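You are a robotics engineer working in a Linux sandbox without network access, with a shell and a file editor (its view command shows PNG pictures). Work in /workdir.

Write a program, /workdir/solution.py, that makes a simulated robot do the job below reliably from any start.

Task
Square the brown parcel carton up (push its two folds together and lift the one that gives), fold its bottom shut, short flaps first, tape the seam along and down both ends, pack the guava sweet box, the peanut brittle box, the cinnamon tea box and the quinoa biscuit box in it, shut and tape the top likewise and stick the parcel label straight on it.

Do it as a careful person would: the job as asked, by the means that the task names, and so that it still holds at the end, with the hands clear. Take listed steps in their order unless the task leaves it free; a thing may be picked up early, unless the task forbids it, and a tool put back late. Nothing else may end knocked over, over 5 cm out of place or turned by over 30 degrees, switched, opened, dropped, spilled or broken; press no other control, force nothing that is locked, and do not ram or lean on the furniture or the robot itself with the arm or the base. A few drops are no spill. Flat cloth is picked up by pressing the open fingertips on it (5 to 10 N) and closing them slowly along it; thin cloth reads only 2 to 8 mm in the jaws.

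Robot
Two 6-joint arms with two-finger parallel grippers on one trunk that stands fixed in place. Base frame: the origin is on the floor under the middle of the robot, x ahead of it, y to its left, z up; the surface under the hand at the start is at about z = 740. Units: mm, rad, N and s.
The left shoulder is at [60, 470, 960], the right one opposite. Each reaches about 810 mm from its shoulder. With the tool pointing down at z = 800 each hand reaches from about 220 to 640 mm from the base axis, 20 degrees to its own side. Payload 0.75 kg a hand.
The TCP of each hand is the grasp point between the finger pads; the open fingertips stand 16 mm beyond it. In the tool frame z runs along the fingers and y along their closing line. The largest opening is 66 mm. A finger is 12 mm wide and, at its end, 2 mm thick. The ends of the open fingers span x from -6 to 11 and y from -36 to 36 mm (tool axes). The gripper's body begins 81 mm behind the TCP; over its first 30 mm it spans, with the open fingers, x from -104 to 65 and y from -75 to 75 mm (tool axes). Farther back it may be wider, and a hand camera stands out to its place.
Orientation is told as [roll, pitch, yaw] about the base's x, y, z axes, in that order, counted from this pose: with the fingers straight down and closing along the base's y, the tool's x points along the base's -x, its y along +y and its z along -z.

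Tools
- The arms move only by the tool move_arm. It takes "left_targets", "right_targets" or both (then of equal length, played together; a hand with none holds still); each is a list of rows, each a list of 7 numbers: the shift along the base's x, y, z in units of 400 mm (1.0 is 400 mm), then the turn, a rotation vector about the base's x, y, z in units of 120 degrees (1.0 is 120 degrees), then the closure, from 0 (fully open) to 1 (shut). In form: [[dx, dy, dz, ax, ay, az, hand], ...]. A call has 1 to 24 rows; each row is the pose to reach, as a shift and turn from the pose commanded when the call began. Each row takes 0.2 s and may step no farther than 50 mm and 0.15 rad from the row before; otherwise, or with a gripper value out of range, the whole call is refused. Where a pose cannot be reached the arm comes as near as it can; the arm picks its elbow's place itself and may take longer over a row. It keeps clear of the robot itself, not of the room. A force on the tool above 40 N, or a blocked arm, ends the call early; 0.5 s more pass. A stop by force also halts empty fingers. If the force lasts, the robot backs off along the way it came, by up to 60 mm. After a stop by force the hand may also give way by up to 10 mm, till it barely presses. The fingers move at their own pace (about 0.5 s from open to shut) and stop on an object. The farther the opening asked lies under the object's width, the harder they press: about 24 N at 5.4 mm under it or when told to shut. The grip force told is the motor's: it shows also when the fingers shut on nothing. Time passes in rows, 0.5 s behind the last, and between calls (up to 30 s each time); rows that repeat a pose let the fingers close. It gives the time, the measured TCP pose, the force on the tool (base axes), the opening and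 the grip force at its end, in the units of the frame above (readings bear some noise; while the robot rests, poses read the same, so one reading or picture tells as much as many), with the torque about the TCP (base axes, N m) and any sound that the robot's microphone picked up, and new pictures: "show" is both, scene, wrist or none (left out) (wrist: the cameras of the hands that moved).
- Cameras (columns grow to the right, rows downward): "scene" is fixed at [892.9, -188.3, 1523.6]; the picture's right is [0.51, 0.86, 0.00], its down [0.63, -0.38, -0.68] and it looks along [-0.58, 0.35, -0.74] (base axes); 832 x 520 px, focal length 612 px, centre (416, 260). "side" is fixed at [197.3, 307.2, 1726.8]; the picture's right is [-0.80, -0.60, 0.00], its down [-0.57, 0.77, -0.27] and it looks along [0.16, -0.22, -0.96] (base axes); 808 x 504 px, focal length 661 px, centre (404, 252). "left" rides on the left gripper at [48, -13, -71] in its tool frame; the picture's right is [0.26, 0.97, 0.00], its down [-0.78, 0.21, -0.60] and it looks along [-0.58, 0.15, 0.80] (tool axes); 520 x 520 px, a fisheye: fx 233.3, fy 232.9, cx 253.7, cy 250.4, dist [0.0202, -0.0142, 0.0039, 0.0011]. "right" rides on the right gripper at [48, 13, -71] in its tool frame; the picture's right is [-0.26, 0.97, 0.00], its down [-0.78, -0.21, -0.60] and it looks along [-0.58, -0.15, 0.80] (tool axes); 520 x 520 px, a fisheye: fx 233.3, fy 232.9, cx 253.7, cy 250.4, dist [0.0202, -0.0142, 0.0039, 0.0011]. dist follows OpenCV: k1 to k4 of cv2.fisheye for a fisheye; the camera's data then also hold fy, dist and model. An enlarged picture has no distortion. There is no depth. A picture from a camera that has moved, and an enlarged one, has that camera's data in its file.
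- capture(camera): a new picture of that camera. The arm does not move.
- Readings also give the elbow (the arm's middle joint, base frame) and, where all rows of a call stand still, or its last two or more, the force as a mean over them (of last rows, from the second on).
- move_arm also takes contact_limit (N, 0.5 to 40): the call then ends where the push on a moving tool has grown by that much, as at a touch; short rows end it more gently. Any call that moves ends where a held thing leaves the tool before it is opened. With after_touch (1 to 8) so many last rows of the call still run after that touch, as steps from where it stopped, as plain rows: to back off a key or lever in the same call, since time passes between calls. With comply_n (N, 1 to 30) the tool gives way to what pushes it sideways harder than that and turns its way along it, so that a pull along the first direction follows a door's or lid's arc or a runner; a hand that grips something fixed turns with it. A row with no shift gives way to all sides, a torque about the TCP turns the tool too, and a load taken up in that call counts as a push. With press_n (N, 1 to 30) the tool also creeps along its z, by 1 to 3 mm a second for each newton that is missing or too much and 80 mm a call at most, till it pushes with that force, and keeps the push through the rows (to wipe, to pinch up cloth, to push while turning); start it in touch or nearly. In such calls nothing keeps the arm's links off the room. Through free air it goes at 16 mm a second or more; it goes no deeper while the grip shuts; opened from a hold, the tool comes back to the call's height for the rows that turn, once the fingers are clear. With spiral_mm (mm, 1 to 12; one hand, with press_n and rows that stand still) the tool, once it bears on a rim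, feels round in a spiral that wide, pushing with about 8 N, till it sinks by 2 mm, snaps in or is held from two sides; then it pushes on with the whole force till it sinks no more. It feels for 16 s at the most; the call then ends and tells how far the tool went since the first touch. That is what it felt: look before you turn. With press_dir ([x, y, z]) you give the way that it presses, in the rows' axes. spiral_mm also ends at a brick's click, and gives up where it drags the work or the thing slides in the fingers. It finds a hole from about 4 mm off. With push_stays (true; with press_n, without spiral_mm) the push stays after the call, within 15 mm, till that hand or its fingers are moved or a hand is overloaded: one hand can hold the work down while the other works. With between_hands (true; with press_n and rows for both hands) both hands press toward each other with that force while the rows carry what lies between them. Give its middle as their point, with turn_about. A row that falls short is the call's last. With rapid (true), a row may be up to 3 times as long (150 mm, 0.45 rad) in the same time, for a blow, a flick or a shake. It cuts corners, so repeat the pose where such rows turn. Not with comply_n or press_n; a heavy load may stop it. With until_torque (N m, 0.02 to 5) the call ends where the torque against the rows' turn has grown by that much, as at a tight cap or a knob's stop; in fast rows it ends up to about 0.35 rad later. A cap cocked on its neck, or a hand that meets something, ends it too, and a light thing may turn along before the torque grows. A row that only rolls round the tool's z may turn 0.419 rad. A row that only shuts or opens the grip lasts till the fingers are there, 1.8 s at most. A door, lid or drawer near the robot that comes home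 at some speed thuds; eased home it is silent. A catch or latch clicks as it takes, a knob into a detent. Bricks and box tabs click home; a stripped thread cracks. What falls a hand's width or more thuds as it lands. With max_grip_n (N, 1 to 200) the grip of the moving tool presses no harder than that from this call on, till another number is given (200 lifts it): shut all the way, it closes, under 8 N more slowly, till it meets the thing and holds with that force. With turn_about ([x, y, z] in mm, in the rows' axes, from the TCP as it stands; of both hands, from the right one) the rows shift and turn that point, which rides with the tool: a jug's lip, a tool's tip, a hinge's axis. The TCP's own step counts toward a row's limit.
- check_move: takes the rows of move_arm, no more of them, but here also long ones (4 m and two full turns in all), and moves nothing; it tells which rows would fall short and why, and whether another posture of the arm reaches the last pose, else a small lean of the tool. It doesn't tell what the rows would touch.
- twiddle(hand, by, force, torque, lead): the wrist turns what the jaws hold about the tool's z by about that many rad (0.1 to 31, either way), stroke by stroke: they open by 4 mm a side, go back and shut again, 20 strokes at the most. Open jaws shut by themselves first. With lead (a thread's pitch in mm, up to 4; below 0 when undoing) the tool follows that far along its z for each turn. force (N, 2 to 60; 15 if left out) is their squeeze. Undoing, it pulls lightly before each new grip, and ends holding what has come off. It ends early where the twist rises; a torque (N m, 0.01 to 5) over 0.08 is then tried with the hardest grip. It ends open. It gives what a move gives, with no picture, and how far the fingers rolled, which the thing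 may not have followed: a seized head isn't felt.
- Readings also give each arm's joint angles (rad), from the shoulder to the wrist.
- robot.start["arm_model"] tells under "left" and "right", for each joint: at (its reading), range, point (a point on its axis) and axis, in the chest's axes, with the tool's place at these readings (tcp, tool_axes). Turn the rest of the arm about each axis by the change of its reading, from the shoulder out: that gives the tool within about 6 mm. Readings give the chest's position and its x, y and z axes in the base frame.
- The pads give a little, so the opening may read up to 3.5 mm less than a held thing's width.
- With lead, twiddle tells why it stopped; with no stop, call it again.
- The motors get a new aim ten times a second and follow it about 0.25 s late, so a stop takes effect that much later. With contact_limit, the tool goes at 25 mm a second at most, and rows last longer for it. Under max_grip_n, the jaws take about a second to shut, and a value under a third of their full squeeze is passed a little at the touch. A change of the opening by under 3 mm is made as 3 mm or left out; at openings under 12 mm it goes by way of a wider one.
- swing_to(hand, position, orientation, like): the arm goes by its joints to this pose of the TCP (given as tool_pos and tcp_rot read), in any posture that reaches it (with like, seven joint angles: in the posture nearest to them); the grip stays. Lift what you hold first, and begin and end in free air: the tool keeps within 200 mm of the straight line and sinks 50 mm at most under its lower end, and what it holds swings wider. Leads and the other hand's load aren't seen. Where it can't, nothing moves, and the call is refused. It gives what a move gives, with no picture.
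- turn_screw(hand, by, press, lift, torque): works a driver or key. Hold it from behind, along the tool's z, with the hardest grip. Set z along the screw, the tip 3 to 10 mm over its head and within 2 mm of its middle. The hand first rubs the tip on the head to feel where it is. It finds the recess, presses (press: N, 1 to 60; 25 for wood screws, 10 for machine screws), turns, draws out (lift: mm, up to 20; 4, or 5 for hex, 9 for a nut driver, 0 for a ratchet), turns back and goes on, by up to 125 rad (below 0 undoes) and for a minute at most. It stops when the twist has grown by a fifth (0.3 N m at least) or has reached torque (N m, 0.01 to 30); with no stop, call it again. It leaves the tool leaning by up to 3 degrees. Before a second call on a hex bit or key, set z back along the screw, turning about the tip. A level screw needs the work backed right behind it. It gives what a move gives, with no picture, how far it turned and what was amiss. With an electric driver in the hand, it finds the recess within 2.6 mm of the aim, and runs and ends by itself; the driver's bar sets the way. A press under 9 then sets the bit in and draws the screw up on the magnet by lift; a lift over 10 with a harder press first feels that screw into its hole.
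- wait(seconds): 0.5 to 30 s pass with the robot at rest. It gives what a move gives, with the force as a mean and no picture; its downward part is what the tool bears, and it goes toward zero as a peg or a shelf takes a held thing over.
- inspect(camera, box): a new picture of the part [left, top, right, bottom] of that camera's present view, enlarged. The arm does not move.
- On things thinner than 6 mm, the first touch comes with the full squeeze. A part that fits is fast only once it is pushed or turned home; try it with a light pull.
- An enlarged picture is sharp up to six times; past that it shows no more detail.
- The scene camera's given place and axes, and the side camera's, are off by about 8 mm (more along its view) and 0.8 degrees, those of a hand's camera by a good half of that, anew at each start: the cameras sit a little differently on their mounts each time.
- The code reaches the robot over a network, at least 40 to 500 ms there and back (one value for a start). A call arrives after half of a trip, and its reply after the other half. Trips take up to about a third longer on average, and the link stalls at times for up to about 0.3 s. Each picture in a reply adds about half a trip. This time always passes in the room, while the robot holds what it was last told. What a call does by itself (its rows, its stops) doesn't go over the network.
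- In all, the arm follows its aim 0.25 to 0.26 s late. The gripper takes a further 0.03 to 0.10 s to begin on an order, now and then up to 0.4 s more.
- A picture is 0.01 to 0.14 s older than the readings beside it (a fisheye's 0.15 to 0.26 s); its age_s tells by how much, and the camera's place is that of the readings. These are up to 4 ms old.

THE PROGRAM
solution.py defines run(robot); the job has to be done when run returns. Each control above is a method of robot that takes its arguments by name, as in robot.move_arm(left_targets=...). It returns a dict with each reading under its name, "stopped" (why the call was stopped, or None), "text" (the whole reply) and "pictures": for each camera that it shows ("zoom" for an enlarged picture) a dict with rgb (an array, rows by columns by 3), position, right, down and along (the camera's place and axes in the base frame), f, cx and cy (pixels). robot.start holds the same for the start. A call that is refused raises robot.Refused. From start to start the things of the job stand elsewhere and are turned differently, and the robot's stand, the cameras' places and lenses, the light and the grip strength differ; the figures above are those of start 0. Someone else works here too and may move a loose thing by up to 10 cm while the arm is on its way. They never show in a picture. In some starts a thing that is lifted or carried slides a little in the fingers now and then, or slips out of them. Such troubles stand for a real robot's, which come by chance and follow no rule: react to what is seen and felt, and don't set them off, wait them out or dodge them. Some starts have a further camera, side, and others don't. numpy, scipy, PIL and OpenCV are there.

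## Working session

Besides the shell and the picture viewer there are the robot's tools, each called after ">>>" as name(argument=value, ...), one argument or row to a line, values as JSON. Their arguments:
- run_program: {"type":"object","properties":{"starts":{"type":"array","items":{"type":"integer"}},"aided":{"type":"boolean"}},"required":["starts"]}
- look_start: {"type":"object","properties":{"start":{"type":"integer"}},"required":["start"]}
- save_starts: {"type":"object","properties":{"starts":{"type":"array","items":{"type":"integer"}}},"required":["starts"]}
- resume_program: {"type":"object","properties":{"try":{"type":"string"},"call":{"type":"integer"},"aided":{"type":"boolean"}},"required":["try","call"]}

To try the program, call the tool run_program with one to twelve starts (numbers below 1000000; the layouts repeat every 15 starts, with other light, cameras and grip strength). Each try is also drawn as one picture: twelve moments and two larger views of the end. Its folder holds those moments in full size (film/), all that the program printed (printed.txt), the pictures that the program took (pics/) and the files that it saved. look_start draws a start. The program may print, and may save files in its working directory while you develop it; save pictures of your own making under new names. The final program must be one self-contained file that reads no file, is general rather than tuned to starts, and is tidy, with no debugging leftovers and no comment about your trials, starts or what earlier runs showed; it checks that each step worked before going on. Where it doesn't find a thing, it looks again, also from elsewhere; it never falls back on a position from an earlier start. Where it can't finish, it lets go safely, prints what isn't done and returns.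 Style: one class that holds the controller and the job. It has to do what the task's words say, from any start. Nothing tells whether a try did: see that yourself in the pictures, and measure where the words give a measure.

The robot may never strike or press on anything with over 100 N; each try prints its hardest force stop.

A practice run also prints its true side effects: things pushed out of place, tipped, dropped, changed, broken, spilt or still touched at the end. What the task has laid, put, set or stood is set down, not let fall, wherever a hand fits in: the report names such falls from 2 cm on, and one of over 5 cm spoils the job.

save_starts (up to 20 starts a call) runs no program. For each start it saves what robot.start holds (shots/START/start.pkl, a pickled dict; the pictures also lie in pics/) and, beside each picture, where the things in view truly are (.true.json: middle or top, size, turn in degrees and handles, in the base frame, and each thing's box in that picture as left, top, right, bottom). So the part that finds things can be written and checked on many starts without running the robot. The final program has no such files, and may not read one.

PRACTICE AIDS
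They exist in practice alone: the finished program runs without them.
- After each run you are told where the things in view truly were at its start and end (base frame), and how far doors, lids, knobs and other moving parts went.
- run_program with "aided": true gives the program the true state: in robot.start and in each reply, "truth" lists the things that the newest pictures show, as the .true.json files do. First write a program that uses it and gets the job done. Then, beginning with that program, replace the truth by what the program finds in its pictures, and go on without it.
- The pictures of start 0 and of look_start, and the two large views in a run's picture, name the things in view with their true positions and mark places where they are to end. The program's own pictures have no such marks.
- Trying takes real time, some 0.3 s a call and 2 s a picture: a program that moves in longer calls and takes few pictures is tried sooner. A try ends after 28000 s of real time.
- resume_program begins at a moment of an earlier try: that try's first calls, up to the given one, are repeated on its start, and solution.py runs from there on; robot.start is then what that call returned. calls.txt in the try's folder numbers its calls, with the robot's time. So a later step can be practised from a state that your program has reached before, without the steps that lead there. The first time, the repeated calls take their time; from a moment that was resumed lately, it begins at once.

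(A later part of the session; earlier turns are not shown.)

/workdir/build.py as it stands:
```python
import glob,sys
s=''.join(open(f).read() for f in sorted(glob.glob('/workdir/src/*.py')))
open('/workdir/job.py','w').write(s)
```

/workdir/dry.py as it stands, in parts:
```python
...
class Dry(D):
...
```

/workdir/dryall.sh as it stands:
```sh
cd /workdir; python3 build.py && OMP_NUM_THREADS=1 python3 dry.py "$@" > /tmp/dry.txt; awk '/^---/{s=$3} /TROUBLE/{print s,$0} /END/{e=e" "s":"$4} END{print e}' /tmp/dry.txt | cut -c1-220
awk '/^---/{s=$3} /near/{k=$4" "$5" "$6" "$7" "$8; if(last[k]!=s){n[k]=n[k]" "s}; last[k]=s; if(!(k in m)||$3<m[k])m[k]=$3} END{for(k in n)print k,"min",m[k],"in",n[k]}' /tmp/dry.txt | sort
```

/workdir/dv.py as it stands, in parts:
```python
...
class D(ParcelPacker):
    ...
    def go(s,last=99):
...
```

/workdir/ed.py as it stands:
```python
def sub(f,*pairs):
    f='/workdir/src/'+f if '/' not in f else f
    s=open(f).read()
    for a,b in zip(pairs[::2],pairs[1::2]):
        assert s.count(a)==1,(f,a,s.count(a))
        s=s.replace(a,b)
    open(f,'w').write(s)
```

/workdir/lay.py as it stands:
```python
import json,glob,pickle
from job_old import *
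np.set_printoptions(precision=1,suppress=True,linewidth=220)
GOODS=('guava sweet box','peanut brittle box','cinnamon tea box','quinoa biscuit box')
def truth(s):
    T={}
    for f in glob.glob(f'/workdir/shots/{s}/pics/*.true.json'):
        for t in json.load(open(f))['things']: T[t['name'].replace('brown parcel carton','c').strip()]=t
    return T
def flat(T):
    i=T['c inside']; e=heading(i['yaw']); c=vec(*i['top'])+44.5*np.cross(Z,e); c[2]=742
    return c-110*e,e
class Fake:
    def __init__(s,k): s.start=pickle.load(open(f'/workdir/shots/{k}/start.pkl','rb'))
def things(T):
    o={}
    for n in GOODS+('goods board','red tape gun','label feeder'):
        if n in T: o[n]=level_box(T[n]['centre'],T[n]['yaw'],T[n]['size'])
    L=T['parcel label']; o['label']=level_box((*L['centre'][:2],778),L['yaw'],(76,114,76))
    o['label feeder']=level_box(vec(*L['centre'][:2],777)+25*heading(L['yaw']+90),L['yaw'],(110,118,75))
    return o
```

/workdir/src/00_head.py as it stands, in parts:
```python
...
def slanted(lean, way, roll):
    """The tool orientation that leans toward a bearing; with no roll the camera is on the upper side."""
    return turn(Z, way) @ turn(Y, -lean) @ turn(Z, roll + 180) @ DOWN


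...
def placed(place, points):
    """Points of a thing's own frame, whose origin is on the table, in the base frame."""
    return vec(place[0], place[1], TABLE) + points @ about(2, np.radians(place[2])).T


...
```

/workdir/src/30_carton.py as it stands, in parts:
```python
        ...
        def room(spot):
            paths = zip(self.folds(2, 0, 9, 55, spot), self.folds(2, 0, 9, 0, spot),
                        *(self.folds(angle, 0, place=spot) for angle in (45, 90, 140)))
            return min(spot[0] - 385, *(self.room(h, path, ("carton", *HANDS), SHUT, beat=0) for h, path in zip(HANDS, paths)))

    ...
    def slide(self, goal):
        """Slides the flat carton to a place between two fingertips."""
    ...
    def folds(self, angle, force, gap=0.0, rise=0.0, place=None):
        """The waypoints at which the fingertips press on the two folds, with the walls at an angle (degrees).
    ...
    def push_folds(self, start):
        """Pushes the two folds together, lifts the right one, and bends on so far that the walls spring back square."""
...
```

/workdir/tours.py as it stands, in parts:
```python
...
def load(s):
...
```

```bash
cd /workdir && cat src/30_carton.py
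```

```text
    # ------------------------------------------------------------------ squaring and turning the carton

    def touch(self, point, R, push=None, grip=None, spot=TIP, place=None):
        """A waypoint that is told in the carton's frame, with heights from its rim."""
        place = self.places["carton"] if place is None else place
        M = turn(Z, place[2])
        return reaching(placed(place, point + self.rim * Z), M @ R, spot, grip=grip,
                        push=None if push is None else M @ push)

    def square(self):
        """Brings the flat carton to where both hands get at its folds, and opens it. Tells whether it is square."""
        angles = (2, 20, 40, 55, 70, 84, 96)
        angle = angles[self.locate("carton", [tube_shape(a) for a in angles])]
        if angle > 80:
            return True
        place = self.places["carton"]

        def room(spot):
            paths = zip(self.folds(2, 0, 9, 55, spot), self.folds(2, 0, 9, 0, spot),
                        *(self.folds(angle, 0, place=spot) for angle in (45, 90, 140)))
            return min(spot[0] - 385, *(self.room(h, path, ("carton", *HANDS), SHUT, beat=0) for h, path in zip(HANDS, paths)))

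        def merit(spot):
            sweep = (place + (spot - place) * f for f in (0.5, 0.75, 1))
            return (min(15, room(spot), *(self.free_space("carton", there, tube_shape(2)) + 5 for there in sweep))
                    - 0.01 * np.linalg.norm((spot - place) * vec(1, 1, 4)))

        if angle > 2 or room(place) > 6:
            self.push_folds(angle)
        else:
            self.slide(max((vec(*spot) for spot in product((400, 420, 440), range(170, 320, 15), (-25, -15, -5, 5))),
                           key=merit))
        return False

    def slide(self, goal):
        """Slides the flat carton to a place between two fingertips."""
        place = self.places["carton"]

        def path(hand, x, form):
            inward, steps = side_of(hand) * Y, []
            for f, gap, up, force in ((0, 10, 70, 0), (0, 9, 8, 0), (0, 7, 0, 0), (0, -3, 0, 0), (0, 0, 0, 6), (0.33, 0, 0, 6),
                                      (0.67, 0, 0, 6), (1, 0, 0, 6), (1, 0, 0, 0), (1, 8, 2, 0), (1, 10, 70, 0)):
                now = place + (goal - place) * f
                steps.append(self.touch(vec(x, 0, up + 4 + 1.5 * side_of(hand)) - (186 + gap) * inward, turn(Z, -now[2]) @ slanted(*form),
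                                        force * inward, SHUT, place=now))
            return steps

        def forms(hand):
            return product((28, 15, 42, 56), [side_of(hand) * way for way in (90, 60, 30, 0)], (180, 135, 225, 90, 270))

        checks = dict(skip=("carton", *HANDS), grip=SHUT)
        x, form = self.choose("right", lambda form: path("right", *form), product((-15, -95), forms("right")), **checks)
        paths = [path("left", x, self.choose("left", lambda form: path("left", x, form), forms("left"), **checks)),
                 path("right", x, form)]
        for h, steps in zip(HANDS, paths):
            self.travel(h, steps)
        self.confirm("carton", HANDS, 8)
        self.move(*(steps[1] for steps in paths), pace=15)
        self.move(*(steps[2:-1] for steps in paths), pace=7)
        self.move(*(steps[-1] for steps in paths))
        self.note("carton", goal, tube_shape(2))

    def folds(self, angle, force, gap=0.0, rise=0.0, place=None):
        """The waypoints at which the fingertips press on the two folds, with the walls at an angle (degrees).
        They meet them at the very creases, or the flat carton would lock. Past the square the left fold is lifted."""
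        wall = min(angle, 90)
        c, s = np.cos(np.radians(wall)), np.sin(np.radians(wall))
        left, right = vec(0, 112 + 75 * c + gap, 1), vec(0, -112 - 75 * c - gap, 3.3 + 150 * s + 2.5 * wall / 90)
        left = vec(0, -108, 4) + turn(X, angle - wall) @ (left - vec(0, -108, 4))
        way, shift = unit(right - left), vec(0, DRIFT * (c - 1), rise)
        return (self.touch(left + shift, slanted(np.interp(angle, (40, 85), (34, 45)), -90, -90),
                           force * (way if angle > 90 else -Y), SHUT, place=place),
                self.touch(right + shift, slanted(31 + 0.38 * wall, 90, 90), -force * way, SHUT, place=place))

    def push_folds(self, start):
        """Pushes the two folds together, lifts the right one, and bends on so far that the walls spring back square."""
        def arc(*pairs):
            return list(zip(*(self.folds(max(angle, start), force) for angle, force in pairs)))

        for h, path in zip(HANDS, zip(self.folds(start, 0, 9, 55), *(self.folds(angle, 0) for angle in (start, 90, 140)))):
            self.travel(h, path)
        self.confirm("carton", HANDS, 7)
        self.move(*self.folds(start, 0, 9, 8), pace=15)
        self.move(*self.folds(start, 0, 7), pace=3, dwell=2)
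        self.settle("right")
        self.move(*self.folds(start, 0, -3), pace=2, dwell=1)
        if start < 30:
            self.move(*arc((2, 8), (6, 12), (11, 16)), pace=3, dwell=4)
        self.move(*arc((20, 12), (30, 9), (45, 6)), pace=7, dwell=1)
        if (self.lag("left") - self.lag("right")) @ unit(self.pose("left")[0] - self.pose("right")[0]) > 18:
            raise Trouble("the folds do not give")
        self.move(*arc((55, 4), (65, 3), (75, 3), (90, 3), *((angle, 6) for angle in (100, 110, 120, 130, 140))),
                  pace=7, dwell=2)
        self.move(*arc((130, 5), (120, 4), (110, 3), (100, 3), (90, 2)), pace=7, dwell=1)
        self.move(*zip(self.folds(90, 0, 25), self.folds(90, 0, 35, 50)), pace=10)
        place = self.places["carton"]
        self.note("carton", place - DRIFT * heading(place[2] + 90), tube_shape(84))

    def stand_up(self, lying, rim, goal):
        """Takes the lying carton by its upper near flap and stands it on its far end. Tells whether it stands."""
        standing = standing_shape(rim, 0, 0, 0, 0)
        if self.locate("carton", [lying, standing]) == 1:
            self.rim = rim
            return True
        self.rim, place = 0.0, self.places["carton"]
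        pinch, middle = vec(-71.5, -6 * (rim == INVERTED), 155), placed(place, 79 * Z)

        def path(form):
            R = tool_axes(heading(form[0]), y=form[1] * Z)
            steps = [self.touch(pinch - back * R[:, 2] + up * Z, R, grip=grip)
                     for back, up, grip in ((80, 22, OPEN), (30, 22, OPEN), (0, 0, OPEN))]
            for f, up in ((0, 25), (0.2, 22), (0.4, 22), (0.6, 22), (0.8, 22), (1, 18), (1, -1)):
                now, tilt = place + (goal - place) * f, np.radians(90 * f)
                M = turn(Z, now[2]) @ turn(Y, 90 * f) @ turn(Z, -place[2])
                centre = placed(now, (up + (rim - 50.5) * np.sin(tilt) + 79 * np.cos(tilt)) * Z)
                steps.append(Step(centre + M @ (steps[2].p - middle), M @ steps[2].R))
            return steps + [Step(steps[-1].p - 95 * steps[-1].R[:, 2], steps[-1].R)]

        steps = path(self.choose("left", path, product((25, 35, 15, 0, -15), (1, -1)), skip=("carton", "right")))
        self.make_way("right")
        self.travel("left", steps)
        self.confirm("carton", ["left"], 12)
        self.move(steps[1:3], pace=15, dwell=2)
        self.grasp("left", "carton", 1.0, 6.0)
        self.move(steps[3], pace=10)
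        self.move(steps[4:-2], pace=20, dwell=2)
        self.move(steps[-2], pace=5, dwell=2)
        self.release("left", 0.6)
        self.move(steps[-1])
        self.note("carton", goal, standing)
        return False

    def tip_over(self):
        """Lays the inverted carton on its side, open end near, between both hands. Tells whether it lies."""
        lying = tube_shape(90, 179.0)
        if self.locate("carton", [standing_shape(INVERTED, 90, 90, 90, 90), lying]) == 1:
            return True

        def path(hand, form):
            inward, steps = side_of(hand) * Y, []
            for tilt, up, gap, force in ((0, 30, 30, 0), (0, 0, 8, 0), (0, 0, 0, 9), (0, 15, 0, 9), (15, 15, 0, 9),
                                         (30, 15, 0, 9), (45, 15, 0, 9), (60, 15, 0, 9), (75, 15, 0, 9), (90, 15, 0, 9),
                                         (90, -2, 0, 9), (90, 0, 3, 0), (90, 20, 30, 0)):
                height = up + 126.5 * np.cos(np.radians(tilt)) + 79 * np.sin(np.radians(tilt)) - INVERTED
                side = turn(Y, tilt + form[1]) @ -Z
                R = tool_axes(inward - side * np.tan(np.radians(form[0])), x=side)
                point = height * Z + turn(Y, tilt) @ vec(-44, 0, 15) - (114 + gap + form[0] / 10) * inward
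                steps.append(self.touch(point, R, force * inward, 0.3, FINGERTIP * Z))
            return steps

        paths = []
        for h in HANDS:
            forms = product((0, 12), range(-45, 315, 30))
            paths.append(path(h, self.choose(h, lambda form: path(h, form), forms, skip=("carton", *HANDS), grip=0.3)))
            self.travel(h, paths[-1])
        for part, pace in ((slice(1, 2), 15), (slice(2, 3), 3), (slice(3, 4), 6), (slice(4, 10), 12), (slice(10, 11), 5),
                           (slice(11, 12), 3), (slice(12, 13), 15)):
            self.move(*(steps[part] for steps in paths), pace=pace, spin=0.08, dwell=1)
        self.note("carton", self.places["carton"], lying)
        return False

    def shift_carton(self, goal, flap):
        """Slides the standing carton to a place by a flap that stands up."""
        place, shape, out = self.places["carton"], self.shapes["carton"], vec(*FLAPS[flap], 0)
        pinch = out * vec(77, 112, 0) + 26 * Z
        way = turn(Z, -place[2]) @ vec(*(goal - place)[:2], 0)
        drag = (0.7 + 0.5 * len(self.packed)) * unit(way)

        def path(form):
            R, M = tool_axes(leaning(np.cross(Z, out), form[0]), y=form[1] * out), turn(Z, goal[2] - place[2])
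            return [self.touch(pinch - 85 * R[:, 2], R, grip=0.4), self.touch(pinch, R),
                    self.touch(way + M @ pinch, M @ R, drag), self.touch(way + M @ (pinch - 85 * R[:, 2]), M @ R)]

        steps = path(self.choose("left", path, product((0, -20, 20), (1, -1)), skip=("carton", "right")))
        self.travel("left", steps)
        self.move(steps[1], pace=12, dwell=1)
        self.grasp("left", "carton", 1.0, 6.0)
        self.move([Step(push=steps[2].push), steps[2], Step(push=0 * Z)], pace=8, spin=0.05, dwell=1)
        self.release("left", 0.4)
        self.move(steps[3])
        self.note("carton", goal, shape)

    # ------------------------------------------------------------------ flaps

    def on(self, flap, angle, radius, R, off=1.0, along=0.0, force=0.0, down=0.0):
        """The waypoint at which the shut fingers push on a flap."""
        point, normal = on_flap(flap, angle, radius, along)
        return self.touch(point + off * normal, R, -force * normal - down * Z, SHUT)

    def centred(self, goal, flap):
        """Tells whether the standing carton is at a place; slides it there if not."""
        off = self.places["carton"] - goal
        if np.linalg.norm(off[:2]) < 12 and abs(off[2]) < 5:
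            return True
        self.shift_carton(goal, flap)
        return False

    def fold_short(self):
        """Folds both short flaps in, each against the other's push. Tells whether they are."""
        states = ((0, 0), (50, 50), (50, 0), (0, 50))
        state = states[self.locate("carton", [standing_shape(self.rim, *angles, 0, 0) for angles in states])]
        if state == (50, 50):
            return True
        if not self.centred(STATION, "near" if state[0] else "left"):
            return False
        paths = []
        for h, R in zip(HANDS, (slanted(25, -90, -90), slanted(55, 90, 0))):
            paths.append([self.on(h, 0, 62, R, 24), self.on(h, 0, 62, R, 8)]
                         + [self.on(h, angle, radius - angle / 30, R, 2, force=2) for angle, radius, _ in FLAP_ARC]
                         + [self.on(h, 50, 50, R, 2), self.on(h, 30, 80, R, 30), self.on(h, 0, 100, R, 25)])
            self.travel(h, paths[-1])
        self.move(*(steps[1:-3] for steps in paths), pace=5, dwell=2)
        self.move(*(steps[-3:] for steps in paths), pace=15)
        self.note("carton", self.places["carton"], standing_shape(self.rim, 50, 50, 0, 0))
        return False

    def crease_short(self, flap):
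        """Bends a short flap on into the carton, so that it stays low."""
        self.locate("carton")
        arc = ((45, 56), (70, 50), (90, 46), (110, 44), (125, 44), (137, 44))

        def path(roll):
            R = slanted(0, 0, roll)
            return ([self.touch(on_flap(flap, 45, 56)[0] * vec(1, 1, 0) + 105 * Z, R, grip=SHUT), self.on(flap, 45, 56, R, 8)]
                    + [self.on(flap, angle, radius, R, 0, down=3) for angle, radius in arc]
                    + [self.on(flap, 115, 44, R, 0), self.on(flap, 90, 44, R, 0), self.on(flap, 90, 44, R, 100)])

        steps = path(self.choose("left", path, (252, 132, 240, 120), skip=("carton", "right"), grip=SHUT))
        self.travel("left", steps)
        self.move(steps[1], pace=20)
        self.move(steps[2:-3], pace=8, dwell=2)
        short = self.lag("left")[2]
        self.move(steps[-3:], pace=15)
        angles = (SHORT_REST, 50 if flap == "left" else SHORT_REST)
        self.note("carton", self.places["carton"], standing_shape(self.rim, *angles, 0, 0))
        return short < 12

    def fold_long(self):
        """Folds the long flaps over the short ones, which the open left fingers hold down meanwhile."""
        states = ((0, 0), (0, LONG_REST), (LONG_REST, LONG_REST))
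        shapes = [standing_shape(self.rim, SHORT_REST, SHORT_REST, *angles) for angles in states]
        state = states[self.locate("carton", shapes)]
        if state[0]:
            return True
        if not self.centred(STATION, "far" if state[1] else "near"):
            return False
        wedge, upright, near, far = vec(46, 0, -6), slanted(6, 0, 180), slanted(60, 60, 210), slanted(38, -114, 225)
        over = self.touch(wedge - 115 * upright[:, 2], upright, 0 * Z, OPEN)
        near_arc = [self.on("near", angle, radius, near, 1, -62, force) for angle, radius, force in FLAP_ARC]
        far_arc = [self.on("far", angle, radius, far, 1, -15, force, 1) for angle, radius, force in FLAP_ARC]
        self.travel("left", [over, self.touch(wedge, upright), *far_arc])
        self.travel("right", [self.on("near", 0, 62, near, 18, -62), *near_arc])
        self.move(self.touch(wedge - 30 * upright[:, 2], upright))
        self.move(self.touch(wedge, upright, -Z), pace=5, dwell=2)
        for step in near_arc:
            self.move(Step(push=-step.push * vec(1, 1, 0) - Z), step, pace=6)
        self.move(right=Step(push=-10 * Z), dwell=2)
        self.note("carton", self.places["carton"], shapes[1])
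        if self.lag("right")[2] > 12:
            raise Trouble("the near flap is jammed")
        self.move(Step(grip=0.3), dwell=2)
        self.move(over._replace(grip=0.3), pace=15)
        self.move([self.on("far", 0, radius, far, off, -15) for radius, off in ((100, -15), (96, 12), (62, 12))])
        for step in far_arc:
            self.move(step, Step(push=-0.7 * step.push * vec(1, 1, 0) - 10 * Z), pace=6)
        self.move(Step(push=-6 * Z), dwell=2)
        if self.lag("left")[2] > 12:
            raise Trouble("the far flap is jammed")
        self.move(*([self.on(flap, 50, 52, R, 2, along), self.on(flap, 45, 70, R, 38, along)]
                    for flap, R, along in (("far", far, -15), ("near", near, -62))), pace=10)
        self.note("carton", self.places["carton"], shapes[2])
        return False
```

```bash
cd /workdir && cat src/40_tape.py src/50_pack.py src/60_run.py
```

```text
    # ------------------------------------------------------------------ tape

    def taped(self):
        """Looks at the seam from both ends and tells for each half whether tape covers it and runs down the end."""
        shapes = [standing_shape(self.rim, 90, 90, angle, angle) for angle in (90, LONG_REST)]
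        if self.locate("carton", shapes) == 1:
            return False, False
        place, views = self.places["carton"], []
        for h in HANDS:
            self.watch(h, placed(place, vec(0, -70 * side_of(h), self.rim)), 270, place[2] + 90 * side_of(h), (45, 58))
            views.append(self.look(h))
        return tuple(self.tape_shows(view, -side_of(h)) for h, view in zip(HANDS, views))

    def tape_shows(self, view, end):
        spots = [(y, 2) for y in range(5, 106, 10)] + [(114, -z) for z in (8, 18, 28, 38)]
        points = np.array([[[x, end * y, self.rim + z] for x in range(-60, 61, 6)] for y, z in spots], float)
        pixels = project(view, placed(self.places["carton"], points)).astype(np.float32)
        red, _, blue = cv2.remap(view["rgb"], pixels, None, cv2.INTER_LINEAR).astype(float).transpose(2, 0, 1)
        depth = np.log((red + 8) / (blue + 8))
        beside = np.median(np.c_[depth[:, :4], depth[:, -4:]], axis=1)
        self.bands = np.minimum(depth[:, 8:10].mean(1), depth[:, 11:13].mean(1)) - beside
        return bool(np.all(self.bands > 0.12))

    def take_gun(self):
        """Takes the gun by its handle; it droops till the handle's end rests on the gripper."""
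        def path(form):
            place = self.places["gun"]
            return [Step(placed(place, GUN_GRASP + up * Z), slanted(form[1], place[2] + form[0], 0)) for up in (85, 0)]

        self.locate("gun", hands=["left"])
        forms = product((0, 4, -4, 8, -8), (42, 34, 50, 26))
        above, grasp = path(self.choose("left", path, forms, 10.0, skip=("gun",)))
        self.travel("left", [above._replace(grip=0.2), grasp])
        self.confirm("gun", ["left"], 6)
        self.move(grasp, pace=12, dwell=2)
        self.grasp("left", "gun", 16, 27, (above, grasp))
        self.hold, self.holding["left"] = GUN_HOLD, self.holding["left"]._replace(down=unit((-0.15, 0, 1)))
        origin, axes = gun_in_hand(self.hold)
        self.load["left"] = np.c_[origin + GUN_BALLS[:, :3] @ axes.T, GUN_BALLS[:, 3]]
        del self.things["gun"]
        self.move(above._replace(push=GUN_WEIGHT * Z), pace=12)

    def see_gun(self):
        """Sees by its red hub how the gun sits in the hand."""
        view = self.look("left")
        red, (p, R) = self.evidence(view, COLOURS["gun"]), view["tool"]
        hub = np.array([[GUN_HUB + 37.5 * heading(degrees) for degrees in range(0, 360, 15)]])

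        def merit(hold):
            origin, axes = gun_in_hand(hold)
            return (self.agreement([view], [red], p + (origin + hub @ axes.T) @ R.T)
                    - 40 * np.sum(((hold - GUN_HOLD) / vec(12, 3, 4, 5)) ** 2))

        self.quality, self.hold = self.climb(merit, self.hold, vec(4, 2, 2, 2), 0.25)
        if self.quality < 2000:
            raise Trouble("the tape gun has shifted in the hand")

    def roll(self, y, z, slant, force=0.0, normal=Z):
        """The waypoint that has the gun's roller over the seam, its handle slanted to the left by some degrees."""
        origin, axes = gun_in_hand(self.hold)
        gun = turn(Y, np.interp(slant, (-24, -12), (-4, 0))) @ turn(X, -slant) @ np.stack([-Z, -Y, -X], 1)
        return self.touch(vec(0, y, z), gun @ axes.T, GUN_WEIGHT * Z - force * normal, spot=origin + axes @ GUN_ROLLER)

    def tape(self):
        """Tapes the halves of the seam that lack tape. Tells whether none does."""
        halves = self.taped()
        if all(halves):
            return True
        self.take_gun()
        for done, half in zip(halves, (self.tape_left, self.tape_right)):
            if not done:
                half()
                self.move(right=[Step(self.aimed("right")[0] + 15 * Z, push=0 * Z),
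                                 Step(self.aimed("right")[0] + vec(-15, -35, 55))], pace=12)
                self.note("carton", self.places["carton"], standing_shape(self.rim, 90, 90, 90, 90))
        self.put_back("left")
        return False

    def tape_left(self):
        """The right hand holds both flaps down; the roller runs from the middle to the left end and down it."""
        hold, R = vec(0, -88, 2), slanted(54, 90, 0)
        down = [self.touch(hold + vec(0, back, up), R, -force * Z, grip)
                for back, up, force, grip in ((-20, 95, 0, 0.05), (0, 52, 0, 0.05), (0, 35, 2, 0.05), (0, 18, 4, 0.2),
                                              (0, 0, 10, 0.3))]
        self.travel("left", [self.roll(150, 110, 20), self.roll(0, 14, 10), self.roll(124, -48, 85)])
        self.see_gun()
        self.travel("right", down)
        self.move(right=down[1], pace=15)
        self.move(right=down[2:], pace=6, dwell=2)
        if self.lag("right")[2] > 12:
            raise Trouble("the flaps do not go down")
        self.move([self.roll(40, 60, 12), self.roll(4, 26, 10)], pace=20)
        self.move(self.roll(4, 14, 10, 6), pace=4, dwell=1)
        self.move([self.roll(80, 14, 10, 6), self.roll(104, 14, 40, 6)], pace=6, spin=0.06, dwell=1)
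        edge = [(vec(0, np.sin(a), np.cos(a)), slant, force)
                for a, slant, force in ((0, 55, 4), (0.52, 65, 3), (1.05, 75, 3), (1.57, 85, 5))]
        self.move([self.roll(109 + 14.5 * n[1], 14.5 * n[2], slant, force, n) for n, slant, force in edge],
                  pace=3, spin=0.06, dwell=1)
        self.move([self.roll(123, z, 85, 6, Y) for z in (-8, -48)], pace=4, dwell=1)
        self.move([self.roll(150, -46, 75), self.roll(200, 20, 50), self.roll(240, 70, 25)], pace=12)

    def tape_right(self):
        """The right hand holds the near flap; the roller runs up the right end, then on along the seam."""
        def twist():
            return vec(*self.reading["left_wrist_torque"]) @ self.pose("left")[1][:, 2]

        hold, R = vec(-58, -75, 2), slanted(58, 48, 20)
        down = [self.touch(hold + vec(back, back, up), R, -force * Z, 0.7)
                for back, up, force in ((-15, 50, 0), (0, 12, 0), (0, 0, 12))]
        self.travel("left", [self.roll(150, 110, 20), self.roll(0, 40, 10), self.roll(-134, -46, -24)])
        self.see_gun()
        self.travel("right", down)
        self.move(right=down[1:], pace=7, dwell=2)
        self.move([self.roll(*where) for where in ((0, 45, 10), (-100, 34, 0), (-135, 22, -12), (-140, -13, -24),
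                                                   (-134, -46, -24))], pace=15, dwell=1)
        free, y = twist(), -110.0
        self.move(self.roll(y, -46, -24, 8, -Y), pace=3, dwell=1)
        for z in (-46, -46, -34, -22, -10, 0):
            y += np.clip(3.5 * (5 - (free - twist()) / 0.1), -4, 6)
            self.move(self.roll(y, z, -24, 8, -Y), pace=3, dwell=1)
        self.move([self.roll(-130, 2, -24), self.roll(-122, 20, -10), self.roll(-104, 22, 5)], pace=6)
        self.move(self.roll(-104, 14, 10, 6), pace=3, dwell=1)
        self.move(self.roll(35, 14, 10, 6), pace=8, dwell=1)
        self.move([self.roll(45, 42, 10), self.roll(120, 100, 20), self.roll(220, 110, 20)], pace=15)

    # ------------------------------------------------------------------ packing

    @staticmethod
    def by_box(box, form, up=0.0, aside=0 * Z, grip=None):
        """The waypoint at which a hand holds a box: form is its lean, the end it faces and its shift from the middle."""
        lean, end, shift = form
        along, top = end * box.axes[:, 0], box.axes[:, 2]
        R = tool_axes(along * np.tan(np.radians(lean)) - top, x=along)
        return reaching(box.centre - shift * along + (box.half[2] - 20) * top + up * Z + aside, R, FINGERTIP * Z, grip=grip)

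    def box_at(self, name, place, foot):
        return level_box(placed(place, (foot + GOODS[name][2] / 2) * Z), place[2], GOODS[name])

    def slot(self, name, form):
        """The waypoints that lower a box, tilted clear of the flaps, into its quarter of the carton."""
        far, left = list(product((1, -1), (1, -1)))[list(GOODS).index(name)]
        place, half = self.places["carton"], vec(*GOODS[name]) / 2
        M = turn(Z, place[2]) @ turn(Y, -21 * far)
        foot = placed(place, vec(19 * far, 48 * left, CARTON_FLOOR))
        box = Box(foot + M @ vec(far * half[1], 0, half[2]), M @ turn(Z, 90 * left), half)
        return [self.by_box(box, (form[0], 1, form[2]), up, out * far * heading(place[2]))
                for up, out in ((205, -10), (140, -10), (105, 5), (85, 5), (55, -4), (35, -4), (12, 0), (-1, 0))]

    def carry(self, hand, name, box, form, steps):
        """Takes a box and sets it down along some waypoints."""
        grasp = [self.by_box(box, form, 60, grip=OPEN), self.by_box(box, form)]
        self.travel(hand, grasp)
        self.confirm(name, [hand], 5)
        self.move(**{hand: grasp[1]}, pace=12, dwell=2)
        width = GOODS[name][1]
        self.grasp(hand, name, width - 7, width + 5, grasp, max_grip_n=8)
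        del self.things[name]
        ends = [box.centre + end * (box.half[0] - 20) * box.axes[:, 0] for end in (1, -1)]
        self.load[hand] = np.c_[(ends - grasp[1].p) @ grasp[1].R, (32, 32)]
        self.move(**{hand: self.by_box(box, form, 60)}, pace=15)
        self.travel(hand, steps)
        self.move(**{hand: steps[1:-1]}, pace=12, dwell=1)
        self.move(**{hand: steps[-1]}, pace=4, dwell=2)
        self.release(hand, 1 - (width + 7) / 66)
        self.move(**{hand: [Step(steps[-1].p + 30 * Z), steps[0]]}, pace=15)

    def pack(self, name):
        """Brings a box a step nearer to its place in the carton. Tells whether it is there."""
        self.locate("carton")
        if not self.centred(PACKING, "left"):
            return False
        finder = "left" if self.places[name][1] > 20 else "right"
        self.make_way(HANDS[finder == "left"])
        foot = (BOARD, 0.0)[self.locate(name, [goods_shape(name, BOARD), goods_shape(name, 0.0)], [finder])]
        box, forms = self.box_at(name, self.places[name], foot), [(10, 1, 12), (10, -1, 12)]

        def room(hand, box, form):
            return self.room(hand, [self.by_box(box, form, 60), self.by_box(box, form)], (name, *HANDS), OPEN, True, 0)

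        form = max(forms, key=lambda form: room("left", box, form))
        if room("left", box, form) < 5:
            self.hand_over(name, box, lambda box: max(room("left", box, form) for form in forms), room)
            return False
        self.make_way("right")
        self.carry("left", name, box, form, self.slot(name, form))
        self.packed.append(name)
        return True

    def hand_over(self, name, box, suits, room):
        """The right hand sets a box down where the left one can take it."""
        spots = [vec(*spot) for spot in product((385, 410), (90, 70, 110, 50), (100, 70, 130))]
        spots = [spot for spot in spots if self.free_space(name, spot, goods_shape(name, 0.0)) > 8]
        boxes = [(spot, self.box_at(name, spot, 0.0)) for spot in spots]
        boxes = [(suits(there), spot, there) for spot, there in boxes]
        best = -np.inf, None
        for shift, lean, end in product((0, 16, -16), (0, 15, -15, 28, -28), (1, -1)):
            here = room("right", box, (lean, end, shift))
            for (fits, spot, there), other in product(boxes, (1, -1)):
                if min(here, fits, 8) > best[0]:
                    score = min(here, fits, 8, room("right", there, (lean, other, shift)))
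                    best = max(best, (score, ((lean, end, shift), spot, there, (lean, other, shift))), key=lambda t: t[0])
        if best[0] < 0:
            raise Trouble(f"neither hand can take the {name}")
        form, spot, there, last = best[1]
        self.make_way("left")
        self.carry("right", name, box, form, [self.by_box(there, last, up) for up in (60, 12, -1)])
        self.note(name, spot, goods_shape(name, 0.0))

    # ------------------------------------------------------------------ label

    @staticmethod
    def label_pinch(form, pitch):
        """The tool's orientation in the label's frame: form is the hand, its skew (degrees) and its upper finger."""
        return turn(Y, pitch) @ tool_axes(heading(form[1]), y=form[2] * Z)

    def label_taking(self, form):
        place = self.places["label"]
        R, spot = turn(Z, place[2]) @ self.label_pinch(form, 15), placed(place, vec(-43, 0, LABEL_HEIGHT))
        return ([reaching(spot - back * R[:, 2] + up * Z, R, grip=0.55) for back, up in ((50, 10), (25, 0), (0, 0))]
                + [reaching(spot - back * heading(place[2]) + up * Z, R) for back, up in ((10, 3), (40, 15), (45, 110))])

    def label_laying(self, form):
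        way = side_of(form[0])
        return [self.touch(vec(LABEL_SPOT, way * y, z), turn(Z, 90 * way) @ self.label_pinch(form, pitch))
                for y, z, pitch in ((-27, 90, 15), (-27, 50, 15), (-35, 32, 20), (-40, 17, 26), (-43, 11, 28),
                                    (-85, 10, 28), (-130, 60, 28))]

    def stick_label(self):
        """One hand draws the label off its feeder and lays it on the top, while the other pins it there."""
        self.locate("carton")
        self.make_way("left")
        self.locate("label", hands=["right"])

        def room(form):
            return min(20, self.ease(form[0], self.label_laying(form))[0],
                       self.room(form[0], self.label_taking(form), ("label", *HANDS), 0.55)) - 0.3 * abs(form[1])

        form = max(product(HANDS, range(-30, 31, 5), (1, -1)), key=room)
        hand, other, steps = form[0], HANDS[form[0] == "left"], self.label_taking(form)
        self.make_way(other)
        self.travel(hand, steps)
        self.confirm("label", [hand], 5)
        self.move(**{hand: steps[1:3]}, pace=8, dwell=2)
        self.grasp(hand, "label", -1.0, 4.0)
        self.load[hand] = np.array([[*(self.label_pinch(form, 15).T @ vec(x, y, -0.5 * x)), 25]
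                                    for x, y in product((35, 80), (-20, 20))])
        for step, pace in zip(steps[3:], (2, 5, 15)):
            self.move(**{hand: step}, pace=pace)
        steps = self.label_laying(form)
        self.travel(hand, steps)
        self.move(**{hand: steps[1]}, pace=12)
        self.move(**{hand: steps[2:5]}, pace=3, dwell=2)
        self.load[hand] = np.zeros((0, 4))
        pin = self.pressing(other, vec(LABEL_SPOT, 35 * side_of(hand), 0))
        self.travel(other, pin)
        self.move(**{other: pin[1:]}, pace=6, dwell=2)
        self.release(hand, 0.8)
        self.move(**{hand: steps[5]}, pace=3)
        self.move(**{hand: steps[6]}, pace=15)
        self.move(**{other: [pin[1], pin[0]]}, pace=15)
        self.make_way("right")
        for x, y in product((23, -23), (45, 0, -45)):
            press = self.pressing("left", vec(LABEL_SPOT + x, y * np.sign(x), 0), 30)
            self.travel("left", press)
            self.move(press[1:], pace=6, dwell=2)
            self.move([press[1], press[0]], pace=15)
        return True

    def pressing(self, hand, spot, above=50.0):
        """The waypoints with which the shut fingertips press on a spot of the top."""
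        def path(form):
            return [self.touch(spot + up * Z, slanted(*form), -force * Z, SHUT) for up, force in ((above, 0), (12, 0), (2, 7))]

        forms = product((15, 35, 55, 62, 68), [side_of(hand) * way for way in (90, 75, 60)], (180, 0, 90, 270))
        return path(self.choose(hand, path, forms, skip=("carton",), grip=SHUT))

    # ------------------------------------------------------------------ the job

    def grasp(self, hand, name, least, most, origin=None, **options):
        self.move(**{hand: Step(grip=SHUT)}, dwell=6, **options)
        if not least <= self.width(hand) <= most:
            raise Trouble(f"the {hand} hand has missed the {name}")
        self.holding[hand] = Held(name, self.width(hand), -self.aimed(hand)[1][2], origin)

    def release(self, hand, grip):
        self.holding.pop(hand, None)
        self.load[hand] = np.zeros((0, 4))
        self.move(**{hand: Step(grip=grip)}, dwell=3, max_grip_n=200)

    def put_back(self, hand):
        """Sets what a hand holds down where it was taken."""
        name, width, _, (above, grasp) = self.holding[hand]
        self.travel(hand, [above._replace(grip=None), grasp])
        self.move(**{hand: grasp._replace(p=grasp.p + Z, push=0 * Z)}, pace=6, dwell=2)
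        self.release(hand, max(OPEN, 1 - (width + 24) / 66))
        self.move(**{hand: above._replace(grip=None)}, pace=15)
        self.note(name, self.places[name], self.shapes[name])

    def make_way(self, hand):
        self.travel(hand, [Step(vec(300, -400 * side_of(hand), 1100), DOWN, OPEN)])

    def withdraw(self):
        """After a mishap: the hands go back the way they came, and put back what they still hold."""
        trail, self.trail = self.trail, []
        for rows in reversed(trail):
            ends = {h: np.argmin([np.abs(q - self.aim[h]).max() for q, _, _ in path]) for h, path in rows.items()}
            self.play({h: path[max(ends.values())::-1] + path[:1] for h, path in rows.items()}, {})

    def until(self, step, tries):
        """Repeats a step till it tells that its work is done."""
        reason = "it does not come out right"
        for _ in range(tries):
            try:
                if step():
                    return
            except Trouble as trouble:
                reason = str(trouble)
                self.withdraw()
        raise Trouble(reason)

    def steps(self):
        """What has to be done, the step that does it and how often that may be taken."""
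        def shut(end):
            return [(f"fold the {end}'s short flaps", self.fold_short, 6),
                    *((f"crease the {end}'s {h} flap", lambda h=h: self.crease_short(h), 3) for h in HANDS),
                    (f"fold the {end}'s long flaps", self.fold_long, 6), (f"tape the {end}", self.tape, 5)]

        return [("find the things", self.survey, 2), ("square the carton", self.square, 10),
                ("stand it bottom up", lambda: self.stand_up(tube_shape(84), INVERTED, STATION), 5), *shut("bottom"),
                ("lay it on its side", self.tip_over, 4),
                ("stand it upright", lambda: self.stand_up(tube_shape(90, 179.0), UPRIGHT, PACKING), 5),
                *((f"pack the {name}", lambda name=name: self.pack(name), 8) for name in GOODS), *shut("top"),
                ("stick the label on", self.stick_label, 3)]

    def work(self):
        steps = self.steps()
        for done, (_, step, tries) in enumerate(steps):
            try:
                self.until(step, tries)
            except Trouble as trouble:
                print(f"Stopped, since {trouble}. Not done:", "; ".join(what for what, *_ in steps[done:]))
                break
        for h in HANDS:
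            self.make_way(h)


def run(robot):
    ParcelPacker(robot).work()
```

```bash
cd /workdir && cat dry.py; cat ev.py; cat ed.py; cat mont.py
```

```text
import os,sys,io,contextlib
os.environ['DRY']='1'
from dv import *
import lay
from multiprocessing import Pool
class Dry(D):
    def joints(s,h): return s.aim[h] if hasattr(s,'aim') and h in s.aim else s.read_joints(h)
    def sync(s,h): pass
    def look(s,h): return dict(hand=h)
    def tour(s): s.move(*(Step(vec(330,-300*side_of(h),1040),DOWN,joints=True) for h in HANDS)); return []
    def find(s,name,views,shapes,radius=130.):
        if s.stage==0: p=true_place(s.T0,name); p[2]=wrap(p[2],180); s.note(name,p,shapes[0]); return 0
        if name=='carton' and JIT: s.note(name,s.places[name]+s.rng.uniform(-1,1,3)*JIT*vec(1,1,.4),s.shapes[name])
        return next((i for i,x in enumerate(shapes) if x.shape==s.shapes[name].shape and np.allclose(x,s.shapes[name])),len(shapes)-1)
    def confirm(s,*a): pass
    def see_gun(s): pass
    def tape_shows(s,v,e): return True
    def width(s,h): return 66
    def grasp(s,h,name,*a,**k): s.move(**{h:Step(grip=1-(a[0]+a[1])/132)}); s.holding[h]=Held(name,40,-s.aimed(h)[1][2],a[2] if len(a)>2 else None)
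    def play(s,rows,options):
        s.ncall+=1; worst=(999,'',''); lim=(999,)
        for i in range(len(next(iter(rows.values())))):
            for h,path in rows.items(): s.aim[h],s.grip[h],s.push[h]=path[i]
            for h in rows:
                worst=min(worst,(*min((g,n) for n,g in s.clearances(h,s.aim[h],skip=('carton',),fingers=False).items()),h)); q=s.aim[h]
                lim=min(lim,(150*np.minimum(q-JOINT_RANGE[:,0],JOINT_RANGE[:,1]-q).min(),'lim',h),(605.9-np.linalg.norm(s.arm_chain(h,q)[0][3]-s.shoulder(h)),'reach',h))
        fr=sys._getframe(1)
        while fr.f_code.co_name in('play','move','call'): fr=fr.f_back
        for w in (worst,lim):
            if w[0]<8 and not (w[1] in('table','board') and len(s.load[w[2]])) and w[1]!='tilt' and not (w[1]=='label' and fr.f_code.co_name=='stick_label') and not (w[1]=='gun' and fr.f_code.co_name in('take_gun','grasp','release','put_back')): s.say('   near %.0f'%w[0],*w[1:],fr.f_code.co_name,fr.f_lineno)
        s.reading=dict(s.reading,clock=s.reading['clock']+.2*(i+1)+1.0,left_wrist_torque=[0,0,0])
        if 'tape_right'==fr.f_code.co_name and np.linalg.norm(s.push['left'][:2])>5: s.reading['left_wrist_torque']=list(-.5*s.pose('left')[1][:,2])
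JIT=float(os.environ.get('JIT',0))
def one(k):
    f=(glob.glob(f'/workdir/runs/054_start{k}/views.pkl')+glob.glob(f'/workdir/runs/011_start{k}/views.pkl'))[0]
    o=io.StringIO()
    with contextlib.redirect_stdout(o):
        R=lay.Fake(k); R.Refused=KeyError; d=Dry(R); d.T0=pickle.load(open(f,'rb'))[4]; d.rng=np.random.default_rng(k); d.go()
    return o.getvalue()
if __name__=='__main__':
    ks=[int(a) for a in sys.argv[1:]] or range(15)
    for k,o in zip(ks,Pool(2).map(one,ks)):
        print('--- start',k); print(o if len(ks)==1 else '\n'.join(l for l in o.split('\n') if '==' not in l and l))
"""offline re-evaluation of recorded finds"""
from dv import *
import lay
def loadview(dirn,n):
    v,png,st,T=pickle.load(open(f'{dirn}/view{n:04d}.pkl','rb')); v['rgb']=cv2.imdecode(png,1)[...,::-1].copy(); return v,st,T
def mk(st):
    d=ParcelPacker(lay.Fake(0)); d.__dict__.update({k:v for k,v in st.items()}); return d
def loadfind(f):
    name,ns,shapes,radius,st,T,who=pickle.load(open(f,'rb')); d=mk(st)
    return d,name,[d.place(loadview(os.path.dirname(f),n)[0]) for n in ns],shapes,radius,T,who
def overlay(d,views,faces,out,maps=None,truth=None):
    ims=[]
    for i,v in enumerate(views):
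        im=v['rgb'][...,::-1].copy()
        for F,c in((truth,(255,0,0)),(faces,(0,255,0))):
            if F is not None: cv2.drawContours(im,cv2.findContours(d.silhouette(v,F),cv2.RETR_LIST,cv2.CHAIN_APPROX_NONE)[0],-1,c,1)
        ims.append(im)
        if maps: ims.append(cv2.cvtColor((127+127*maps[i]).astype(np.uint8),cv2.COLOR_GRAY2BGR))
    cv2.imwrite(out,np.hstack(ims))
def sub(f,*pairs):
    f='/workdir/src/'+f if '/' not in f else f
    s=open(f).read()
    for a,b in zip(pairs[::2],pairs[1::2]):
        assert s.count(a)==1,(f,a,s.count(a))
        s=s.replace(a,b)
    open(f,'w').write(s)
import sys
from PIL import Image, ImageDraw
def mont(out, files, cols=2, w=None):
    ims=[Image.open(f).convert('RGB') for f in files]
    if w: ims=[i.resize((w,int(i.height*w/i.width)),Image.LANCZOS) for i in ims]
    cw=max(i.width for i in ims); ch=max(i.height for i in ims)
    rows=(len(ims)+cols-1)//cols
    W=Image.new('RGB',(cw*cols,ch*rows))
    d=ImageDraw.Draw(W)
    for j,im in enumerate(ims):
        W.paste(im,((j%cols)*cw,(j//cols)*ch))
        d.text(((j%cols)*cw+3,(j//cols)*ch+3),files[j].split('/')[-1],fill=(255,255,0))
    W.save(out)
if __name__=='__main__':
    mont(sys.argv[1], sys.argv[4:], int(sys.argv[2]), int(sys.argv[3]) or None)
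```

```bash
cd /workdir && cat > sq.py <<'EOF'
from dry import *
def mkd(k):
    f=(glob.glob(f'/workdir/runs/054_start{k}/views.pkl')+glob.glob(f'/workdir/runs/011_start{k}/views.pkl'))[0]
    R=lay.Fake(k); R.Refused=KeyError; d=Dry(R); d.T0=pickle.load(open(f,'rb'))[4]; d.rng=np.random.default_rng(k)
    with contextlib.redirect_stdout(io.StringIO()): d.go(1)
    return d
if __name__=='__main__':
  for k in range(15):
    d=mkd(k)
    print(k,'carton',d.places['carton'],'gun',d.places['gun'],'board',d.places['board'],'label',d.places['label'], 'goods ymax', max(placed(d.places[n],d.shapes[n])[...,1].max() for n in GOODS).round())
EOF
python3 sq.py
```

```text
0 carton [452.4 220.5  33.8] gun [365. 578.  -2.] board [ 389.  -116.5   88. ] label [548. -21.  -6.] goods ymax -18.0
1 carton [449.5 281.6  -0.7] gun [392.7 602.1   8. ] board [395. -61.  76.] label [562.   5. -12.] goods ymax 49.0
2 carton [382.2 232.5  -3.5] gun [362.8 558.5   1. ] board [ 395.5 -103.    89. ] label [536. -27.  -1.] goods ymax -7.0
3 carton [479.1 174.6 -12.2] gun [486.5 559.   13. ] board [ 446. -201.  -88.] label [618. -75. -27.] goods ymax -106.0
4 carton [461.4 252.2 -19.1] gun [415.5 596.5   3. ] board [409.  -71.8 -84. ] label [576.   3.   8.] goods ymax 25.0
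5 carton [452.3 313.   17.3] gun [357.3 636.5   5. ] board [371.5 -64.8  81. ] label [544.  32.  13.] goods ymax 40.0
6 carton [406.  254.6  31.3] gun [379.5 562.5   3. ] board [ 356. -195.   11.] label [529. -78.   0.] goods ymax -112.0
7 carton [421.8 207.3  38.3] gun [352.5 563.    0. ] board [ 346.  -195.5   72. ] label [526. -71.   9.] goods ymax -84.0
8 carton [485.6 203.9 -29.8] gun [451.2 515.6  14. ] board [ 449. -149.   69.] label [646. -82.   2.] goods ymax -35.0
9 carton [470.9 184.3   4. ] gun [417.2 528.1  -6. ] board [ 412.  -140.5   86. ] label [584. -68.   0.] goods ymax -40.0
10 carton [535.4 228.8  -5.9] gun [479.7 563.8  19. ] board [ 462.8 -102.2  -85. ] label [624. -91.  16.] goods ymax -6.0
11 carton [375.  219.    2.1] gun [370.  605.4 -14. ] board [ 372.5 -109.   -89. ] label [533. -31. -20.] goods ymax -14.0
12 carton [518.8 242.   -7.2] gun [439.5 559.   13. ] board [ 449.8 -116.5  -76. ] label [650. -76.  15.] goods ymax -10.0
13 carton [451.6 160.8 -25. ] gun [438.9 520.4  12. ] board [ 406.  -253.5   88. ] label [ 593. -101.    6.] goods ymax -155.0
14 carton [430.3 189.    2.3] gun [387.9 549.    4. ] board [ 381.  -143.8  -85. ] label [597. -66.  23.] goods ymax -45.0
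```

```bash
cd /workdir && python3 - <<'EOF'
from ed import sub
sub('30_carton.py',
'''            paths = zip(self.folds(2, 0, 9, 55, spot), self.folds(2, 0, 9, 0, spot),
                        *(self.folds(angle, 0, place=spot) for angle in (45, 90, 140)))
''','''            paths = zip(self.folds(2, 0, 9, 55, spot), self.folds(2, 0, 9, 0, spot), self.folds(2, 0, -3, 0, spot),
                        *(self.folds(angle, 0, place=spot) for angle in (20, 45, 90, 140)))
''',
'''        if angle > 2 or room(place) > 6:
            self.push_folds(angle)
        else:
            self.slide(max((vec(*spot) for spot in product((400, 420, 440), range(170, 320, 15), (-25, -15, -5, 5))),
                           key=merit))
        return False
''','''        spots = (vec(*spot) for spot in product((400, 420, 440), range(170, 320, 15), (-25, -15, -5, 5)))
        goal = place if angle > 2 or room(place) > 5 else max(spots, key=merit)
        if room(goal) > room(place) + 3:
            self.slide(goal)
        else:
            self.push_folds(angle)
        return False
''',
'slanted(31 + 0.38 * wall, 90, 90)','slanted(28 + 0.42 * wall, 90, 90)')
EOF
time bash dryall.sh
```

```text
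 0:20 1:20 2:20 3:20 4:20 5:20 6:20 7:20 8:20 9:20 10:20 11:20 12:20 13:20 14:20
background left push_folds 982  min 5 in  3
background left push_folds 983  min 5 in  3
background left push_folds 985  min 6 in  3
background left push_folds 988  min 8 in  3
background left put_back 1466  min -37 in  9
background left take_gun 1213  min -37 in  9
background left travel 616  min -37 in  3 9
cinnamon tea box right push_folds min -1 in  1 2 4 11
guava sweet box right push_folds min 7 in  3
gun left push_folds 982  min -2 in  1
gun left push_folds 983  min -3 in  1 2
gun left push_folds 985  min -2 in  2
gun left push_folds 987  min 2 in  2
gun left push_folds 988  min 4 in  2
label right carry 1326  min 2 in  2
label right grasp 19  min 8 in  2
label right push_folds 982  min 5 in  11
label right push_folds 983  min 5 in  11
label right push_folds 985  min 6 in  11
lim right push_folds 985  min 6 in  11
lim right push_folds 987  min 7 in  11
peanut brittle box right push_folds min 3 in  5 9
reach left carry 1332  min 8 in  9
reach left travel 616  min 8 in  9
reach right travel 616  min 3 in  4 5 12
real	1m55.329s
user	3m46.689s
sys	0m0.361s
```

```bash
cd /workdir && cat solution.py
```

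```text
import sys; sys.path.insert(0,'/workdir')
from dv import *
def run(robot): quiet(robot,last=7)
```

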